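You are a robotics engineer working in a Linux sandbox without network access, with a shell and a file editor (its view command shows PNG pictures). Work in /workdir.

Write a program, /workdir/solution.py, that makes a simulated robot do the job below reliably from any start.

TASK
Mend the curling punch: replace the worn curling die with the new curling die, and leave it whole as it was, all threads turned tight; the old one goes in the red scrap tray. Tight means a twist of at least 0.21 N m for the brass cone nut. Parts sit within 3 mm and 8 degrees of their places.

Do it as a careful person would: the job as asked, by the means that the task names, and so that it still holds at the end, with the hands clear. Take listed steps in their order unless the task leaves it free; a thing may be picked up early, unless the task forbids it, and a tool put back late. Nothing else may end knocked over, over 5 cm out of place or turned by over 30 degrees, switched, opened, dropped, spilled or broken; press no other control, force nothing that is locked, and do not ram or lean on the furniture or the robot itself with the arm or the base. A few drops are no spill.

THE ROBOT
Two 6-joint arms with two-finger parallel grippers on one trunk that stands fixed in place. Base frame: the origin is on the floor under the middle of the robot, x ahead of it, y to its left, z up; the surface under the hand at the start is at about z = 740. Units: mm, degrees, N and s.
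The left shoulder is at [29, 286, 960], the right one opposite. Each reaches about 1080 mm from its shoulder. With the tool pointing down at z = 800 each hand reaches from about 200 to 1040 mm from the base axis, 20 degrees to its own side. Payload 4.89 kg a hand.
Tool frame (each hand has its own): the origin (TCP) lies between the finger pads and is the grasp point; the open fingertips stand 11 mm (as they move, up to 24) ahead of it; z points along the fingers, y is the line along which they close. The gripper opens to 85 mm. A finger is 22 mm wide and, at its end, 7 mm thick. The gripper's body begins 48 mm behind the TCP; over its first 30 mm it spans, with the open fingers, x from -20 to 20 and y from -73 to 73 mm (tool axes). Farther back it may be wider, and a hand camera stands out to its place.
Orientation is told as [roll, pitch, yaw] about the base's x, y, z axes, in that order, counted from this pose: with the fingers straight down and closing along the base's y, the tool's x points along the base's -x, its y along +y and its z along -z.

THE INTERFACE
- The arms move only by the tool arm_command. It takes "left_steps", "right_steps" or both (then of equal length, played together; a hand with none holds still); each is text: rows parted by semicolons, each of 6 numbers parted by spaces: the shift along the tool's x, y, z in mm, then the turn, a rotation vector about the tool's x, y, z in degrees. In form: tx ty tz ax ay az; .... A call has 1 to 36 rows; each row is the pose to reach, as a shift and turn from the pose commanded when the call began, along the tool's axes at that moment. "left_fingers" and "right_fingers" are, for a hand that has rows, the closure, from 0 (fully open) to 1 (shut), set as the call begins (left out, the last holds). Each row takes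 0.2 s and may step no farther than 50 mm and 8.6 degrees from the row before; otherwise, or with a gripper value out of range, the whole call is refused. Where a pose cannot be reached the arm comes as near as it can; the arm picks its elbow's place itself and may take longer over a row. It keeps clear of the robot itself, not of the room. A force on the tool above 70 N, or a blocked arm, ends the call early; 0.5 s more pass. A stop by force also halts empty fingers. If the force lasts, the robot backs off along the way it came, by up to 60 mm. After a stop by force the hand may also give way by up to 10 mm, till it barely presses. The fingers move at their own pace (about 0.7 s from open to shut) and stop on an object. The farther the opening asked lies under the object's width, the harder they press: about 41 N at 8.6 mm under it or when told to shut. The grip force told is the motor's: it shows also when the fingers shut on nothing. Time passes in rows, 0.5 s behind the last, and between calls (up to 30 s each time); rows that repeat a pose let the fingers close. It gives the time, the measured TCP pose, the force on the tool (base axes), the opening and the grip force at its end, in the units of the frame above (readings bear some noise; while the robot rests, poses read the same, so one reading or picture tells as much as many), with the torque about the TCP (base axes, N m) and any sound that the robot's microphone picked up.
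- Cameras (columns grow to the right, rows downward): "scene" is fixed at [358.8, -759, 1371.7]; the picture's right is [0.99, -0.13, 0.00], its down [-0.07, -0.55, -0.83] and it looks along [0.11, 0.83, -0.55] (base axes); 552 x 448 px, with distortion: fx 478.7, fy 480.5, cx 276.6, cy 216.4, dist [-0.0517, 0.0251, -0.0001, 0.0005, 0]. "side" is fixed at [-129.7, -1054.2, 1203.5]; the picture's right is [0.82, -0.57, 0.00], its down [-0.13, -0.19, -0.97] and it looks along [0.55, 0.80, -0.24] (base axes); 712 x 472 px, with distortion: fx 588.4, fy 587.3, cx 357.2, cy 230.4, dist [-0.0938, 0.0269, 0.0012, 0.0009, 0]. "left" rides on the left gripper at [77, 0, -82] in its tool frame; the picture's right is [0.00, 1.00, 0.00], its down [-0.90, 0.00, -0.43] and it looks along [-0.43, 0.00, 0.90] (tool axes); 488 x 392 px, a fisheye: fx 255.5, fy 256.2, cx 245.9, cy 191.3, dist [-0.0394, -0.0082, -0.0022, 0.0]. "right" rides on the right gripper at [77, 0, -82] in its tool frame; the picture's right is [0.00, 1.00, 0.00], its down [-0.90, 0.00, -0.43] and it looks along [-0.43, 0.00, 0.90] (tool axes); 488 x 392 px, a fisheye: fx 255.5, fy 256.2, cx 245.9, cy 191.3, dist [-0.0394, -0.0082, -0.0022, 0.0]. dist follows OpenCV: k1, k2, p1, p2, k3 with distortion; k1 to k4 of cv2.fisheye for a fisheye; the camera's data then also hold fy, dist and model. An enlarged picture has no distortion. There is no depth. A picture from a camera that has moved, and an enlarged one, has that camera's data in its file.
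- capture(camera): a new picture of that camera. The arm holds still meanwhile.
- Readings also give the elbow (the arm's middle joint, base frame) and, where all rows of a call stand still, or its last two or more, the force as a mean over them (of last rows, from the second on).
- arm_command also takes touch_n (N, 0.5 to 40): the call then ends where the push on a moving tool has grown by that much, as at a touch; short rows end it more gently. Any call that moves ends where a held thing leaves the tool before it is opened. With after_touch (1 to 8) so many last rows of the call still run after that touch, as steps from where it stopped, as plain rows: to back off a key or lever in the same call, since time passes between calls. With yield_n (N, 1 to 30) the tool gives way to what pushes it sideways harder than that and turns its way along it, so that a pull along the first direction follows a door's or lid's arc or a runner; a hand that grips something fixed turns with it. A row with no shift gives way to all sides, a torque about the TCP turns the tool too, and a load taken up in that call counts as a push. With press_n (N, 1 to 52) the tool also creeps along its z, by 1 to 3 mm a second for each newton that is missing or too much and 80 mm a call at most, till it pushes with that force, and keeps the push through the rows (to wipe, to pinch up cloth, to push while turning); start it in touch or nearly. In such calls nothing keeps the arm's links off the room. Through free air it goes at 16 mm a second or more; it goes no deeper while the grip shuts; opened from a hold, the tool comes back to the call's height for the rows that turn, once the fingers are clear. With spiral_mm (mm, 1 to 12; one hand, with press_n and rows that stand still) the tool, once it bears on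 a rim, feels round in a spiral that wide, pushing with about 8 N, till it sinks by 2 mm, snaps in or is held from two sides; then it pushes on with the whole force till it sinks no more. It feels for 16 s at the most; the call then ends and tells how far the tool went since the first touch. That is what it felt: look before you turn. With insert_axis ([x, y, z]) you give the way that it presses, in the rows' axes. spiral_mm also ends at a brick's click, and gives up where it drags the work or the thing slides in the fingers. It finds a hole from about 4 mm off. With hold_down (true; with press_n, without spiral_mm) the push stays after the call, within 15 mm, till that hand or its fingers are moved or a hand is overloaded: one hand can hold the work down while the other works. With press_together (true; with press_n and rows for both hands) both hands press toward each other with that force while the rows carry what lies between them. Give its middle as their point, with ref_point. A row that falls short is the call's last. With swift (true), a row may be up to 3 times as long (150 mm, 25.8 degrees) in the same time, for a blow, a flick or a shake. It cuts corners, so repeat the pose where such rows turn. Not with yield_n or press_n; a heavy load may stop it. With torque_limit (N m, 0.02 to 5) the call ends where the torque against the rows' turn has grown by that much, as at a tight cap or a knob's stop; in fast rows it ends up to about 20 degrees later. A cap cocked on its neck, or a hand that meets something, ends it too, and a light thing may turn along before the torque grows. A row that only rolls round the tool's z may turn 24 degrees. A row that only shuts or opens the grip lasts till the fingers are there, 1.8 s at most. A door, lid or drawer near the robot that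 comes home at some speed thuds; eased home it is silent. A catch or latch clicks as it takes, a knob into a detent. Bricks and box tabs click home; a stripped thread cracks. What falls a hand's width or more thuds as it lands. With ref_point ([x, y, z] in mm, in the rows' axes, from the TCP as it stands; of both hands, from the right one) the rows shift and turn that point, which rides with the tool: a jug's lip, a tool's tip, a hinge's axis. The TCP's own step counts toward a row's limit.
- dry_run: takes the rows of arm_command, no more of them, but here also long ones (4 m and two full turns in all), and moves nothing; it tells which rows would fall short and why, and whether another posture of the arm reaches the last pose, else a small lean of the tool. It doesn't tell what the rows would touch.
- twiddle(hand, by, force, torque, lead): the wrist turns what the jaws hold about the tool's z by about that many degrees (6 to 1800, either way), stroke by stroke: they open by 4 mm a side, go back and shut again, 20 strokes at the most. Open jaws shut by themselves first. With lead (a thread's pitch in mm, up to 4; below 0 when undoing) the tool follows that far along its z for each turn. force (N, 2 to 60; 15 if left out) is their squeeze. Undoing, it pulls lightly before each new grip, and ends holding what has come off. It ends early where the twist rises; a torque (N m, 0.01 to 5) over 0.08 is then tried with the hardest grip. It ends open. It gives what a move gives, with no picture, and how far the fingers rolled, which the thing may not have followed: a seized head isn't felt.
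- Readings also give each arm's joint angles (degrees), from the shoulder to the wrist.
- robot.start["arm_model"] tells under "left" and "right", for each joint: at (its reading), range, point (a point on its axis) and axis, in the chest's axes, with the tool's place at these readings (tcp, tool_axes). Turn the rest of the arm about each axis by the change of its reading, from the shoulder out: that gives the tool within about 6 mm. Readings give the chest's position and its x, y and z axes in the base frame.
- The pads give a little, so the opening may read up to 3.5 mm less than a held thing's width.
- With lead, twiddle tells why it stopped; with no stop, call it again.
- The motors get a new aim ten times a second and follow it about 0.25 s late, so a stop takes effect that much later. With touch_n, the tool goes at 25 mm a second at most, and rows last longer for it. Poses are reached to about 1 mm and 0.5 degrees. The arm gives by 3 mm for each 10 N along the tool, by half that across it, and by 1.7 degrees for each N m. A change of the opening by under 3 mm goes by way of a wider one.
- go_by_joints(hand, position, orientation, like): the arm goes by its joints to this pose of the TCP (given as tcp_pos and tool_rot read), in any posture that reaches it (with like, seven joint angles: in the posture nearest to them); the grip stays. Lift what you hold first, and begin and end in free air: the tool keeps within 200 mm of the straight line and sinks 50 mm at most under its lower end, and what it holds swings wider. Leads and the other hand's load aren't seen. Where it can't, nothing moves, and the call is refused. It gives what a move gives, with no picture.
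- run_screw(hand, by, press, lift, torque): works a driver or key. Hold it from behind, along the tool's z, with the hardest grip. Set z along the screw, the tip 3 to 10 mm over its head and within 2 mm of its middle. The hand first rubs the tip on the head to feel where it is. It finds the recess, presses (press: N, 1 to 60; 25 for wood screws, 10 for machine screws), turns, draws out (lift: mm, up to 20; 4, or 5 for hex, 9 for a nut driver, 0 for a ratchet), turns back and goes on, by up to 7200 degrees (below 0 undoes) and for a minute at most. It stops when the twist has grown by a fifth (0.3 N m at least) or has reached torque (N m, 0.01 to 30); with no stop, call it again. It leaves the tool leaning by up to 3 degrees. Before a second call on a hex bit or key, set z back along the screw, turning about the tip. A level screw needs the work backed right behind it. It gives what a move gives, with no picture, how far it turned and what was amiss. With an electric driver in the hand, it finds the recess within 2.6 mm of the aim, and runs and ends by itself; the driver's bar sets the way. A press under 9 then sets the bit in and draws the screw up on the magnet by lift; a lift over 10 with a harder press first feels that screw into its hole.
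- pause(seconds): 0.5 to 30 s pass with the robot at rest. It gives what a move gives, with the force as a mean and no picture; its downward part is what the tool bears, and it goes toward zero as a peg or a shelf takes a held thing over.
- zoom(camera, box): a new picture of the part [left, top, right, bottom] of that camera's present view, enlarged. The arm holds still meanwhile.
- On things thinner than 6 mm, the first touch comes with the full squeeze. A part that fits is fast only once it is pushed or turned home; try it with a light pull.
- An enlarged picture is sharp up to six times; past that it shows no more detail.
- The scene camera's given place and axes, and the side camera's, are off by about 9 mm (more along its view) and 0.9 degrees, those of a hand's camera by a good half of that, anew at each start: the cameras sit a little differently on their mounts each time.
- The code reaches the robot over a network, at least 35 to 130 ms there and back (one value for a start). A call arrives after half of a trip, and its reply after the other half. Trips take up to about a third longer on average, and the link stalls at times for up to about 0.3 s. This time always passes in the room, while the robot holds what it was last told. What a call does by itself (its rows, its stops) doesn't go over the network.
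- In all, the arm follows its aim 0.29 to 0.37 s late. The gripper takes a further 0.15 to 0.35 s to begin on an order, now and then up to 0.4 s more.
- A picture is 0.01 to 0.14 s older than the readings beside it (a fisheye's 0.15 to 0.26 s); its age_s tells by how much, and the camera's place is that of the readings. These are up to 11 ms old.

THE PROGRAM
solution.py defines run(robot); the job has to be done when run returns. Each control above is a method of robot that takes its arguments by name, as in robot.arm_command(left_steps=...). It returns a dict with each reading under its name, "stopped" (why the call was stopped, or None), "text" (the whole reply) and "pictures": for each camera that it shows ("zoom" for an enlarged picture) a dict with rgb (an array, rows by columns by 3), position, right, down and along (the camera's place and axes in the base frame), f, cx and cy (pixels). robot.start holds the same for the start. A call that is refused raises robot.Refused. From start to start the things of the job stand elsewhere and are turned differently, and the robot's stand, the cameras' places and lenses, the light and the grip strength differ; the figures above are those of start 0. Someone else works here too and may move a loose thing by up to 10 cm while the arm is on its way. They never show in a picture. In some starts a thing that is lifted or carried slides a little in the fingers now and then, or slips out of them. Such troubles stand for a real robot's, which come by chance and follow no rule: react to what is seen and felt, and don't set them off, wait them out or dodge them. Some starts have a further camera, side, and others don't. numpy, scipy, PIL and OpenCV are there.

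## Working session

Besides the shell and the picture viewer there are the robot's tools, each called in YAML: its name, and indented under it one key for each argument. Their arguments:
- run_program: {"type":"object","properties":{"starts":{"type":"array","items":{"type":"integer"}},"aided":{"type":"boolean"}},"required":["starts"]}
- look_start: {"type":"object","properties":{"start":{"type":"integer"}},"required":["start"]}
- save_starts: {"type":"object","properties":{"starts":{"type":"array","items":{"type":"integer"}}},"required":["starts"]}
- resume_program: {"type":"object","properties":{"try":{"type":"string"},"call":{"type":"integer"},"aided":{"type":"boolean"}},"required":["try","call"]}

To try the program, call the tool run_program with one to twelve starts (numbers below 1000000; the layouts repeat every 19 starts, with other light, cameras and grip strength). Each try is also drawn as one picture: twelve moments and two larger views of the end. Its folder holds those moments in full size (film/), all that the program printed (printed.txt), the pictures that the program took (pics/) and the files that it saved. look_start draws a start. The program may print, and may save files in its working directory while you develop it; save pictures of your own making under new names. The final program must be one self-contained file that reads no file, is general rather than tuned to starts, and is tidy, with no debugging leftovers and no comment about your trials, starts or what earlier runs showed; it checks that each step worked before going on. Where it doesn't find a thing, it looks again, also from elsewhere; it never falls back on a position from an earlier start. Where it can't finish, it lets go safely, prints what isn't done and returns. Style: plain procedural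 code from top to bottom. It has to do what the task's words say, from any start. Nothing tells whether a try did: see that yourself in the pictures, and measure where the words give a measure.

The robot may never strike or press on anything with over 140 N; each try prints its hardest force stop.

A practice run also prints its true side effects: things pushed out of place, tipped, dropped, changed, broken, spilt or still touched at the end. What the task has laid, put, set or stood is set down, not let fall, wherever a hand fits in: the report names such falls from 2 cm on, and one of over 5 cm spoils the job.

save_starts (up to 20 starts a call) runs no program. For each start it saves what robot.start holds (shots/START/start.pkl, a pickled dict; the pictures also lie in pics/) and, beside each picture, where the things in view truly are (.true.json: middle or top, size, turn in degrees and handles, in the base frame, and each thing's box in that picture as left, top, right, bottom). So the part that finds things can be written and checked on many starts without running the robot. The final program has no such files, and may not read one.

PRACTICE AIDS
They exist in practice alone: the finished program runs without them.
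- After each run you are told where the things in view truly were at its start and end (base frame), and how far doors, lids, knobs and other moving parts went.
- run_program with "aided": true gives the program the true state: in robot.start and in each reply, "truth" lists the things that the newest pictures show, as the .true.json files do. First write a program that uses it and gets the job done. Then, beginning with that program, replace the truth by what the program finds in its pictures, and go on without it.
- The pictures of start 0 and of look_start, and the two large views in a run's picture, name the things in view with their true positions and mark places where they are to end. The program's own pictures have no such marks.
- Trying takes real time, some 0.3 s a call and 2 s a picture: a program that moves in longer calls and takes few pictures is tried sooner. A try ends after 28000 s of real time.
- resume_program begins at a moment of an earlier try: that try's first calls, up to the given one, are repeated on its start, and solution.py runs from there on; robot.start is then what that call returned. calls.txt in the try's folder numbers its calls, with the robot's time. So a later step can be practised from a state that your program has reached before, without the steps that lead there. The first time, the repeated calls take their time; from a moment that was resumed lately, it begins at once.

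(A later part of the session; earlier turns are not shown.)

```bash
cd /workdir && cat src/d_work.py
```

```text
# ---------------------------------------------------------------- getting about

LOOKOUT, TRAVEL, LOW, HOVER = 390.0, 190.0, 95.0, 70.0
ANY_YAW = np.arange(-180, 180, 15)


def clear_height(start, end):
    """How high the hand must go to pass over all that stands between these places."""
    if S.bench.heights is None:
        return LOOKOUT
    near = apart(S.bench.points[..., None, :], np.linspace(start[:2], end[:2], 12)).min(-1) < 95
    return max(TRAVEL, S.bench.heights[near].max(initial=0) + 45)


def in_reach_over(place, height):
    return at_height(place, min(height, ceiling(place)))


def travel(place, yaw, height=TRAVEL, opening=None):
    """Go up clear of all that stands on the way, across, and down to this height over the place."""
    if apart(place, S.aim) > 20:
        level = max(height, clear_height(S.aim, place))
        if S.aim[2] < in_reach_over(S.aim, level)[2] - 3:
            move(in_reach_over(S.aim, level))
        if level > height:
            move(in_reach_over(place, level), yaw, opening=opening)
    move(in_reach_over(place, height), yaw, opening=opening)


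def hand_points(*corners):
    return [[x * ahead, y * side, z] for ahead in (-1, 0, 1) for side in (-1, 1) for x, y, z in corners]


def crowding(place, axes, opening, ignore=0.0):
    """How cramped the hand and wrist are among the things on the bench: 0 with room to spare, about 20 with none."""
    tips = hand_points((11, opening / 2 + 7, 22), (11, opening / 2 - 4, 22))
    body = hand_points((13, opening / 2 + 22, -8), (20, 73, -35), (20, 50, -35), (20, 16, -48), (27, 27, -78),
                       (38, 8, -78), (38, 38, -130)) + [[x, y, -62] for x in (55, 80, 100) for y in (-22, 0, 22)]
    wrist = place - WRIST_UP * axes[:, 2]
    aside = turned(middle_yaw(wrist) * UP)[:, 1]
    back = np.cross(aside, axes[:, 2])
    back = WRIST_BACK * back / np.linalg.norm(back)
    joints = wrist + np.array([0 * back, back, back + arm_side() * WRIST_ASIDE * aside])
    heights, distance, total = S.bench.heights, apart(S.bench.points, place), 0.0
    near = (heights > 0) & (distance < 160) & (S.bench.known | (distance > ignore))
    tips, body = place + tips @ axes.T, place + body @ axes.T
    for points, radius, cells, margin, worst in ((tips, 0, near, 16, 6), (tips, 1, near & S.bench.known, 6, 16),
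                                                 (body, 0, near, 20, 20), (joints, 58, heights > 60, 20, 20)):
        gaps = apart(points[:, None], S.bench.points[cells]) - radius
        gap = gaps[S.table + heights[cells] + 6 > points[:, 2:] - radius].min(initial=margin)
        total += worst * (1 - gap / margin) ** 2
    return total


def usable_yaws(place, yaws):
    """Those of these yaws that the last joint allows at this place."""
    middle = middle_yaw(place)
    return [middle + turn for turn in wrapped(np.asarray(yaws) - middle) if abs(turn) <= 150]


def stance(axis):
    """The nearest way for a part to rest: upright, upside down or on its side."""
    level = axis * ([0, 0, 1] if abs(axis[2]) > 0.6 else [1, 1, 0])
    return level / np.linalg.norm(level)


def square_lean(yaw):
    """The lean of the hand, within bounds, that makes the held part stand square."""
    axis = tool_axes(yaw) @ S.hold.axes[:, 2] if S.held else UP
    lean = np.degrees(np.cross(axis, stance(axis)))
    return lean * 20 / max(20, np.linalg.norm(lean))


def clear_yaw(place, opening, yaws=ANY_YAW, ignore=0.0):
    """Of these yaws, a near one that leaves the hand most room low over this place, and how cramped it is."""
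    options = [(yaw, crowding(at_height(place, 24), tool_axes(yaw, square_lean(yaw)), opening, ignore))
               for yaw in usable_yaws(place, yaws)]
    return min(options, key=lambda option: 40 * option[1] + abs(option[0] - S.yaw))


def choose_hand(place):
    """Work with the hand on this side and draw the other away."""
    hand, other = ("left", "right") if place[1] > -30 else ("right", "left")
    if hand != S.hand:
        take_hand(other)
        move(in_reach_over(S.aim, LOOKOUT))
        move(at_height([450, 520 * arm_side()], LOOKOUT), 0)
        take_hand(hand)
        move(in_reach_over(S.aim, LOOKOUT), opening=FULL_OPENING)


# ---------------------------------------------------------------- finding things

def punch_places():
    """Likely places of the punch: by the first pictures, then by looking along the bench."""
    yield from punch_guesses([as_view(picture) for picture in S.robot.start["pictures"].values()], [600, 0], 500)
    for place in ([480, 0], [480, 300], [480, -300], [750, 150], [750, -150]):
        choose_hand(place)
        travel(place, 0, LOOKOUT)
        yield from punch_guesses([wide_view()], place, 300)[:1]


def measure_stud():
    """Place the stud and the hand's camera by views from several sides; tells whether enough of them agree."""
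    views, pixels, middle = [], [], middle_yaw(S.stud)

    def misfit(values):
        off = [(project(view, values[6:], values[:6]) - pixel) / view.scale / 0.1 for view, pixel in zip(views, pixels)]
        return np.r_[np.ravel(off), values[:3] / 4, values[3:6] / 0.5, (values[8] - S.table - STUD_TIP) / 4]

    for yaw, lean, offset in ((-middle, 0, [0, 0, 260]), (0, 0, [0, 0, 130]), (0, 20, [0, 0, 50]), (0, -20, [0, 0, 50]),
                              (70, 0, [25, -75, 50]), (0, 0, [85, 0, 50]), (-70, 0, [25, 75, 50]), (0, 0, [0, 0, 35])):
        if not views and offset[2] < 100:
            return False
        move(S.stud, middle + yaw, turned(middle * UP) @ [lean, 0, 0], pivot=offset, step=25)
        view = close_view(S.stud - 15 * UP, 45)
        tip = find_stud(view, S.stud, 18)
        if tip is not None:
            views.append(view)
            pixels.append(project(view, tip))
            result = least_squares(misfit, np.r_[S.mount, S.stud])
            S.mount, S.stud = result.x[:6], result.x[6:]
    return len(views) >= 6 and np.abs(result.fun[:-7]).max() < 8


def find_punch():
    for guess in punch_places():
        choose_hand(guess)
        if ceiling(guess) < LOOKOUT:
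            continue
        S.mount = np.zeros(6)
        travel(guess, 0, LOOKOUT)
        for foot in punch_guesses([wide_view()], guess, 70)[:1]:
            S.stud = at_height(foot, STUD_TIP)
            if measure_stud():
                S.table = S.stud[2] - STUD_TIP
                NUT.place = CONE.place = WORN.place = S.stud
                return
    raise Trouble("the punch was not found")


def lookouts():
    """Wide views of the bench round the punch, each from another side; they keep the map up to date."""
    for shift, yaw in (([0, 0], 0), ([110, 60], 0), ([-40, 170], -40), ([-40, -170], 40), ([-80, 0], 0)):
        if ceiling(S.stud[:2] + shift) > LOOKOUT - 50:
            travel(S.stud[:2] + shift, yaw, LOOKOUT)
            view = wide_view()
            S.tray = find_tray(view) or S.tray
            map_bench(view)
            yield view


def survey():
    return next(lookouts())


def part_places(part):
    """Where the part may be: where it was last, then what fresh wide views show, and last on the spindle."""
    if part.place is not None:
        yield part.place
    for view in lookouts():
        last_seen = part.pose
        for guess in part_guesses(view, part):
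            if part.pose is not last_seen:
                break
            if ceiling(guess) > TRAVEL - 40 and (height_at(guess) < 100 or apart(guess, S.stud) < 66):
                yield guess
    yield S.stud


def on_punch(place):
    return apart(place, S.stud) < 10


def in_tray(place):
    return from_tray_middle(place) < 48


def look_at(part, guess, reach):
    """Look for the part, any way up, within reach of the guess; tells whether it is there."""
    if on_punch(guess):
        floors, reach, searches = part.floors, 4, [(0,), (10,)]
    else:
        floors = [TRAY_FLOOR if in_tray(guess) else 0]
        floors += [TRAY_RIM] * int(from_tray_middle(guess) < 55) + [PLATE] * int(apart(guess, S.stud) < 65)
        searches = [(0, 180), (97 if part is CONE else 90,), (12, 25, 40, 60, 78, 106, 122, 140, 155, 168)]
    view = close_view(at_height(guess, np.mean(floors) + part.half), np.hypot(part.radius, part.half) + reach + 4)
    if colours(view)[part.colour].sum() / view.scale ** 2 < 1.5 * part.radius * part.half:
        return False
    poses = []
    for tilts in searches:
        poses.append(fit_resting(view, part, guess, floors, reach, tilts))
        if poses[-1].match > 0.8:
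            break
    best, least = max(poses, key=lambda pose: pose.match), 0.58 if part is NUT else 0.72
    if best.match > least:
        part.pose, part.place = best, best.middle
    return best.match > least


# ---------------------------------------------------------------- taking and setting down

def note_hold(part):
    """The fingers have shut on the part as it was last seen, and have turned it square to their pads."""
    place, axes = tool_pose()
    S.held, S.width, part.place = part, float(reading("grip_width")), None
    turn = axes.T @ part.pose.axes
    if S.width < 2 * part.half + 2 or abs(turn[1, 2]) > 0.8:
        turn = turned([np.copysign(90, -turn[1, 2]), 0, 0])
    else:
        square = turn[:, 2] * [1, 0, 1]
        turn = turned(np.degrees(np.cross(turn[:, 2], square / np.linalg.norm(square)))) @ turn
    S.hold = SimpleNamespace(middle=(part.pose.middle - place) @ axes * [1, 0, 1], axes=turn)


def least_width(part):
    """Between fingers that shut on the part as it rests: one on its side may be taken end to end."""
    return 2 * (part.radius if abs(part.pose.axes[2, 2]) > 0.6 else part.half)


def grip(part):
    """Shut the fingers; tells whether they have the part."""
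    if least_width(part) - 7 < set_opening(0) < 2 * part.radius + 3:
        note_hold(part)
    return S.held is not None


def release(opening):
    """Let go, and note how the part is left."""
    place, axes = tool_pose()
    part, S.held = S.held, None
    part.place = place + axes @ S.hold.middle
    part.pose = SimpleNamespace(middle=part.place, axes=axes @ S.hold.axes)
    set_opening(opening)


def lift():
    """Raise the hand as it leans: over the tray only a little with the scrap, on the spindle with a feel for snags."""
    lean = turn_between(tool_axes(S.yaw), S.axes)
    height = LOW if S.held is WORN and from_tray_middle(S.aim) < 75 and not on_punch(S.aim) else TRAVEL
    if S.aim[2] > S.table + height - 3:
        return
    if apart(S.aim, S.stud) > 25:
        move(in_reach_over(S.aim, height), lean=lean, step=20)
    elif move(at_height(S.aim, height), lean=lean, step=5, touch=20):
        raise Trouble("the hand is caught on the spindle")


def grip_place(part, way):
    """Where the TCP takes the part, so that the shut fingertips just clear what the part rests on."""
    along = way.axes[:, 2]
    back = fingertip(least_width(part)) + 2.5 - rest_height(part, part.pose.axes[:, 2])
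    return part.place - back * along + 11 * np.hypot(*along[:2]) * UP


def way_to_grip(part, yaw, tilt):
    """A grip and its cost: best is straight down and square across the part, then end to end."""
    lean = tilt_lean(yaw, tilt)
    axes = tool_axes(yaw, lean)
    skew = np.arcsin(min(abs(part.pose.axes[:, 2] @ axes[:, 1]), 1))
    width = sum(rest_height(part, [np.cos(skew), 0, side * np.sin(skew)]) for side in (-1, 1))
    cost = min(20 * skew, 7 + 20 * (np.pi / 2 - skew)) + abs(tilt) / 5 + abs(yaw - S.yaw) / 60
    return SimpleNamespace(yaw=yaw, lean=lean, axes=axes, opening=width + 14, cost=cost)


def choose_grip(part, failed):
    """The plainest grip that has room, is within reach and has not failed before; None if there is none."""
    if on_punch(part.place):
        return way_to_grip(part, S.yaw, 0)
    axis = part.pose.axes[:, 2]
    yaws = usable_yaws(part.place, ANY_YAW + (heading(axis) if abs(axis[2]) < 0.995 else S.yaw))
    ways = [way_to_grip(part, yaw, tilt) for yaw in yaws for tilt in (0, 12, -12, 24, -24, 35, -35)]
    for way in ways:
        way.cost += crowding(grip_place(part, way), way.axes, way.opening, ignore=part.radius + 12)
        way.cost += 8 * sum(np.linalg.norm(turn_between(way.axes, old.axes)) < 25 for old in failed)
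    for way in sorted(ways, key=lambda way: way.cost):
        poses = [(grip_place(part, way) + rise * UP, way.axes) for rise in (60, 0)]
        if way.cost < 40 and within_reach(S.aim, way.yaw, poses):
            return way
    return None


def hover_height(part):
    return max(HOVER, part.place[2] - S.table + part.radius + 34)


def reach_for(part, way):
    """Come down with a feel for anything in the way, look once more from near by, and grip."""
    move([*grip_place(part, way)[:2], S.aim[2]], way.yaw, way.lean, way.opening)
    if not on_punch(part.place):
        if move(at_height(S.aim, hover_height(part)), lean=way.lean, step=5, touch=8):
            return False
        if not look_at(part, part.place, 8):
            return False
        move([*grip_place(part, way)[:2], S.aim[2]], lean=way.lean)
    place = grip_place(part, way)
    if move(place, lean=way.lean, step=5, touch=6):
        move(S.aim + 3 * UP, lean=way.lean)
    return S.aim[2] < place[2] + 11 and grip(part)


def draw_from_walls(part):
    """Slide a part in the tray to the middle, with the shut fingertips on its top; tells whether it is still seen."""
    for _ in range(3):
        if not in_tray(part.place) or from_tray_middle(part.place) + part.radius < 34:
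            break
        set_opening(0)
        tips = [0, 0, fingertip(0)]
        move([*part.place[:2], S.aim[2]], clear_yaw((part.place + S.tray.place) / 2, part.opening)[0])
        if move(part.place, pivot=tips, step=4, touch=3):
            shift = S.axes.T @ ((S.tray.place - part.place) * [1, 1, 0])
            send([np.r_[share * shift, 0, 0, 0] for share in np.linspace(0, 1, 12)], press_n=7)
            aim_at_reading()
        move(at_height(S.aim, TRAVEL), step=12)
        set_opening(part.opening)
        if not look_at(part, S.tray.place, 26):
            return False
    return True


def take(part):
    """Find the part, grip it as it lies and lift it clear of everything."""
    failed = []
    for guess in part_places(part):
        yaw = 0 if on_punch(guess) else clear_yaw(guess, part.opening, ignore=part.radius + 12)[0]
        travel(guess, yaw, clear_height(guess, guess), part.opening)
        if not (look_at(part, guess, 20) and draw_from_walls(part)):
            continue
        if on_punch(part.place) and part is NUT:
            return unscrew_nut()
        way = choose_grip(part, failed)
        if way is None:
            continue
        if reach_for(part, way):
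            return lift()
        failed.append(way)
        set_opening(way.opening)
        lift()
    raise Missing("the %s was not found or could not be gripped" % part.name)


def look_in_hand():
    """See how the part sits in the fingers, for it may have slid; tells whether that could be made out."""
    settle()
    check_grip()
    part, least = S.held, 0.36 if S.held is NUT else 0.48
    pose = fit_held(close_view(held_middle(), np.hypot(part.radius, part.half) + 16), part, S.hold)
    if pose.match > least:
        S.hold = pose
    return pose.match > least


def held_middle():
    place, axes = tool_pose()
    return place + axes @ S.hold.middle


def bring(middle, yaw, **options):
    """Move the held part's middle to this place, with the part standing square."""
    return move(middle, yaw, square_lean(yaw), pivot=S.hold.middle, **options)


def set_down(place, floor, opening):
    """Lower the held part till it stands and let go; False if it is seen to stand on something higher."""
    part = S.held
    look_in_hand()
    bring(at_height(place, floor + part.radius + 36), S.yaw, step=25)
    rest = at_height(place, floor + rest_height(part, S.axes @ S.hold.axes[:, 2]))
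    if not (bring(rest + 8 * UP, S.yaw, step=4, touch=4) or bring(rest - 15 * UP, S.yaw, step=1.5, touch=4)):
        raise Trouble("the %s did not come to stand" % part.name)
    if held_middle()[2] > rest[2] + 10 and look_in_hand() and held_middle()[2] > rest[2] + 10:
        lift()
        return False
    release(opening)
    return True


def look_back(part):
    """Draw the open hand up from the part just set down; tells whether it is there."""
    move(at_height(S.aim, hover_height(part)), step=12)
    return look_at(part, part.place, 10)


def bare_spots():
    """Bare places with room for the hand; best are those near the punch, well inside the bench and the reach."""
    bench, distance = S.bench, apart(S.bench.points, S.stud)
    openness = ndimage.gaussian_filter(bench.bare.astype(float), 70 / 4, mode="constant")
    margin = body_margin(bench.points)
    scores = np.minimum(bench.room, 65) + 100 * openness - 0.12 * distance + 0.4 * np.minimum(margin, 100)
    usable = (bench.room > 45) & (distance > 110) & (margin > 20) & (ceiling(bench.points) > TRAVEL)
    return peaks(bench.points, scores * usable, 0, 55, 16)


def put_at(spot, yaw, opening):
    """Set the held part down on this spot, if it is still bare."""
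    travel(spot, yaw)
    points = grid(spot, 44, 4)
    looks = seen_from_above(wide_view(), points)
    inside = looks["seen"] & (apart(points, spot) < 44)
    return looks["green"][inside].sum() >= 0.85 * inside.sum() and set_down(spot, 0, opening)


def put_on_bench(part):
    for spot in bare_spots():
        yaw, cramped = clear_yaw(spot, part.opening)
        if cramped < 4 and put_at(spot, yaw, part.opening):
            return look_back(part)
    raise Trouble("there is no bare place for the %s" % part.name)


def tray_yaw():
    return clear_yaw(S.tray.place, 68, S.tray.yaw + np.arange(45, 360, 90))[0]


def come_low(place, yaw):
    """Bring the heavy die down over the bench and only then to the tray, so that it never hangs high over that."""
    def cost(spot):
        high = [] if spot is S.aim and S.aim[2] < S.table + LOW + 5 else np.linspace(S.aim, spot, 10)
        low = np.linspace(at_height(spot, LOW), at_height(place, LOW), 12)
        return (sum(max(115 - from_tray_middle(point), 0) for point in high) + 0.3 * apart(spot, place)
                + 40 * max(crowding(point, tool_axes(yaw), 2 * WORN.radius) for point in low))

    spot = min([S.aim] + bare_spots(), key=cost)
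    if spot is not S.aim:
        travel(spot, yaw)
    move(at_height(spot, LOW), yaw)
    move(at_height(place, LOW), step=20)


def tray_stands():
    """Look at the tray from just beside it; tells whether it is still where it was."""
    yaw, last = tray_yaw(), S.tray
    come_low(last.place + turned(yaw * UP) @ [25, 0, 0], yaw)
    S.tray = find_tray(wide_view())
    return S.tray is not None and apart(last.place, S.tray.place) < 10


def put_in_tray(part):
    for _ in range(5):
        if S.tray is None and not any(S.tray for _ in lookouts()):
            break
        if tray_stands():
            move(at_height(S.tray.place, LOW))
            if set_down(S.tray.place, TRAY_FLOOR, 68):
                return look_back(part) and scrapped()
    raise Trouble("the scrap tray was not found or would not take the die")


def scrapped():
    """Whether a view of the bench shows the worn die in the tray."""
    return any(from_tray_middle(guess) < 30 for view in islice(lookouts(), 2) for guess in part_guesses(view, WORN))


# ---------------------------------------------------------------- standing a fallen part up

TILTS = (-35, 55)


def turning_places(part):
    """Bare spots, each with a yaw at which the hand has the room and the reach to tilt both ways."""
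    options = []
    for rank, spot in enumerate(bare_spots()):
        for yaw in usable_yaws(spot, ANY_YAW):
            leans = [tool_axes(yaw, tilt_lean(yaw, tilt)) for tilt in TILTS]
            cramped = max(crowding(at_height(spot, 26), axes, part.opening) for axes in leans)
            options.append((2 * cramped + rank, cramped, spot, yaw, leans))
    for _, cramped, spot, yaw, leans in sorted(options, key=lambda option: option[0]):
        poses = [(at_height(spot, 5) - back * axes[:, 2], axes) for axes in leans + leans[:1] for back in (45, 0)]
        if cramped < 8 and within_reach(at_height(spot, TRAVEL), yaw, poses):
            yield spot, yaw


def quarter_turn(part, spot, heights, tilts):
    """Grip the part at one tilt and stand it down at the other; heights: of its middle, before and after."""
    downs = [np.array([-np.sin(t), 0, np.cos(t)]) for t in np.radians(tilts)]
    middle = fingertip(2 * part.radius) * UP + sum(
        down * max(11 * abs(down[0]) + 2 - height, -8) for down, height in zip(downs, heights))
    first, second = (tilt_lean(S.yaw, tilt) for tilt in tilts)
    move(at_height(spot, heights[0] + 8), lean=first, pivot=middle, step=5)
    move(at_height(spot, heights[0]), lean=first, pivot=middle, step=2, touch=5)
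    if not grip(part):
        raise Trouble("the %s got away while it was being turned" % part.name)
    clear = at_height(spot, np.hypot(*heights) + 6)
    move(clear, lean=first, pivot=middle, step=5)
    move(clear, lean=second, pivot=middle)
    move(at_height(spot, heights[1] - 6), lean=second, pivot=middle, step=1.5, touch=4)
    release(2 * part.radius + 10)


def stand_up(part):
    """Set the held part down and turn it upright by quarter turns; the open fingers keep it from rolling off."""
    for spot, yaw in turning_places(part):
        if put_at(spot, yaw, 2 * part.radius + 10):
            axis = S.hold.axes[:, 2]
            upside_down = stance(S.axes @ axis)[2] < 0
            if upside_down:
                quarter_turn(part, spot, (part.half, part.radius), TILTS)
            quarter_turn(part, spot, (part.radius, part.half), TILTS if upside_down or axis[0] > 0 else TILTS[::-1])
            return move(at_height(S.aim, HOVER + 20), step=12)
    raise Trouble("there is no room to turn the %s over" % part.name)


def pick(part):
    """Take the part so that it hangs upright in the fingers; the scrap may hang upside down."""
    for _ in range(6):
        take(part)
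        _, sideways, downward = S.hold.axes[:, 2]
        if part is WORN:
            downward = -abs(downward)
        if downward < -0.96:
            return
        if downward < -0.6 or abs(sideways) > 0.7:
            put_on_bench(part)
        else:
            stand_up(part)
    raise Trouble("the %s could not be stood upright" % part.name)


# ---------------------------------------------------------------- the spindle

THREAD, HOME, NUT_HOLD = 7.0, 3.0, 19.0
TIGHT, TIGHT_ENOUGH = 0.35, 0.27


def measure_seat():
    for yaw in (0, 25, -25):
        travel(S.stud, yaw, opening=FULL_OPENING)
        S.seat_spin = find_seat(close_view(at_height(S.stud, 70), 24))
        if S.seat_spin is not None:
            return
    raise Trouble("the bare seat of the die is not seen")


def put_on_spindle(part):
    """Lower the held part over the spindle down to its seat; the nut only down to its thread."""
    seat = at_height(S.stud, part.seat + (THREAD if part is NUT else 0))
    yaw = np.clip(S.yaw, -30, 30)
    travel(S.stud, yaw)
    for attempt in range(5):
        if not look_in_hand():
            raise Trouble("the %s does not sit in the fingers as it should" % part.name)
        if len(part.flats):
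            yaw += wrapped(S.seat_spin - heading(tool_axes(yaw) @ S.hold.axes[:, 0]), 60)
        if attempt == 0:
            bring(at_height(S.stud, STUD_TIP + part.half + 14), yaw, step=5)
        else:
            bring([*S.stud[:2], held_middle()[2]], yaw, step=1)
        bring(seat - 4 * UP, yaw, step=2, touch=5)
        if held_middle()[2] > seat[2] + 2:
            send([np.zeros(6)] * 2, press_n=10, spiral_mm=3)
            aim_at_reading()
            bring(seat - 4 * UP, yaw, step=2, touch=5)
        if held_middle()[2] < seat[2] + 2:
            release(part.opening)
            move(at_height(S.aim, TRAVEL), step=10)
            return look_at(part, seat, 4) and (abs(part.place[2] - seat[2]) < 3 or part is NUT)
        move(S.aim + 5 * UP, step=2)
    raise Trouble("the %s does not go down the spindle" % part.name)


def nut_height():
    """Look how far the nut stands over the height that it has when it is home."""
    set_opening(NUT.opening)
    move(at_height(S.stud, TRAVEL), step=10)
    home = at_height(S.stud, NUT.seat)
    pose = rough_pose(close_view(home + 3 * UP, 28), NUT, home, np.eye(3), np.outer(np.arange(-3, 12, 0.25), UP))
    if pose.match < 0.3:
        raise Trouble("the nut is not seen on the stud")
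    NUT.pose, NUT.place = pose, pose.middle
    return pose.middle[2] - home[2]


def grip_nut(turn):
    """Swing the open hand to this turn of its last joint and grip the nut on the stud."""
    yaw = middle_yaw(S.stud) + turn
    set_opening(42)
    if abs(yaw - S.yaw) > 1:
        roll(yaw - S.yaw, pace=24)
    trust_reading()
    if move(NUT.place + NUT_HOLD * UP, yaw, step=4, touch=8) or abs(set_opening(0) - 2 * NUT.radius) > 4:
        raise Trouble("the nut could not be gripped on the stud")


def nut_holds():
    """Try the gripped nut with a light pull."""
    send([[0, 0, -rise, 0, 0, 0] for rise in (1, 2, 3, 3, 3, 3)])
    pull = -reading("ft_force")[2]
    send([[0, 0, sink, 0, 0, 0] for sink in (1.5, 3)])
    return pull > 3


def unscrew_nut():
    """Turn the nut back, stroke by stroke, till it lifts off the stud."""
    nut_height()
    for _ in range(12):
        grip_nut(-150)
        if roll(300, rise=300 / 360):
            raise Trouble("the nut does not turn")
        NUT.place[2] += 300 / 360
        if not nut_holds():
            note_hold(NUT)
            if not move(at_height(S.aim, TRAVEL), step=2, touch=8):
                return
            S.held, NUT.place = None, NUT.pose.middle
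    raise Trouble("the nut does not come off")


def tighten_nut():
    """Turn on slowly till the twist rises, then by small steps till three of them in a row read tight."""
    S.twist, twists = 0.0, [0.0, 0.0]
    grip_nut(75)
    if roll(-68, pace=2, torque_limit=0.2):
        while S.twist < TIGHT and len(twists) < 25:
            roll(-3)
            twists.append(reading("ft_torque")[2])
            S.twist = max(S.twist, np.mean(twists[-3:]))
    return nut_height() < HOME and S.twist > TIGHT_ENOUGH


def screw_nut_on():
    """Turn the nut on, stroke by stroke, and tighten it; False if it jams before it is home."""
    nut_height()
    for stroke in range(16):
        grip_nut(150)
        before = S.yaw
        if stroke < 2:
            stopped = roll(-300, press_n=4, torque_limit=0.12)
            S.aim[2] = reading("tcp_pos")[2]
        else:
            stopped = roll(-300, rise=-300 / 360, torque_limit=0.12)
        turn = before - S.yaw
        NUT.place[2] = max(NUT.place[2] - turn / 360, S.table + NUT.seat)
        if stopped and nut_height() < HOME:
            if tighten_nut():
                return True
        elif turn < 45:
            break
    return False


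def put_nut_on(part):
    return put_on_spindle(part) and screw_nut_on()


# ---------------------------------------------------------------- the job

def back_off():
    """After a mishap: open the hand if it is empty, and raise it."""
    if S.held is None:
        set_opening(76)
    lift()


def carry(part, put):
    """Pick the part and put it; begin anew if it is lost on the way or does not end as it should."""
    reason = "it did not end where it should"
    for _ in range(12):
        try:
            if S.held:
                put_on_bench(S.held)
            pick(part)
            if put(part):
                return
        except Missing:
            raise
        except (Trouble, S.robot.Refused) as trouble:
            reason = trouble
            print("Trying again: %s." % trouble)
            if S.held is None and part.place is None and apart(S.aim, S.stud) < 40:
                part.place = S.stud
            with suppress(Trouble):
                back_off()
    raise Trouble(reason)


def take_nut_off():
    survey()
    carry(NUT, put_on_bench)


def take_cone_off():
    survey()
    carry(CONE, put_on_bench)


def scrap_worn_die():
    survey()
    try:
        carry(WORN, put_in_tray)
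    except Missing:
        if not scrapped():
            raise
        print("Not done: the worn die fell into the tray and could not be taken up again to be set down.")


def fit_new_die():
    measure_seat()
    carry(NEW, put_on_spindle)


def fit_cone():
    survey()
    carry(CONE, put_on_spindle)


def fit_and_tighten_nut():
    survey()
    carry(NUT, put_nut_on)


def check_scrap_tray():
    if not scrapped():
        carry(WORN, put_in_tray)


def lower_here(part):
    move(at_height(S.aim, 20), step=5, touch=4)
    release(part.opening)


def let_go():
    """Stand what is still held on the bench, or failing that on what is under it, and draw the hand back."""
    for put in (put_on_bench, lower_here):
        with suppress(Exception):
            if S.held:
                put(S.held)
    with suppress(Exception):
        back_off()


def begin(robot):
    S.robot, S.reply, S.rested = robot, robot.start, None
    S.hand, S.held, S.tray, S.table, S.mount, S.stud = None, None, None, 740.0, np.zeros(6), np.zeros(3)
    S.bench = SimpleNamespace(heights=None, seen=False, bare=False, pale=False)
    NEW.place = None


def run(robot):
    begin(robot)
    steps = [find_punch, take_nut_off, take_cone_off, scrap_worn_die, fit_new_die, fit_cone, fit_and_tighten_nut,
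             check_scrap_tray]
    for number, step in enumerate(steps):
        try:
            step()
        except Exception as trouble:
            let_go()
            left = ", ".join(todo.__name__.replace("_", " ") for todo in steps[number:])
            print("Stopped: %s. Not done: %s." % (trouble, left))
            return
    print("The punch is mended; the nut bore a twist of %.2f N m." % S.twist)
```

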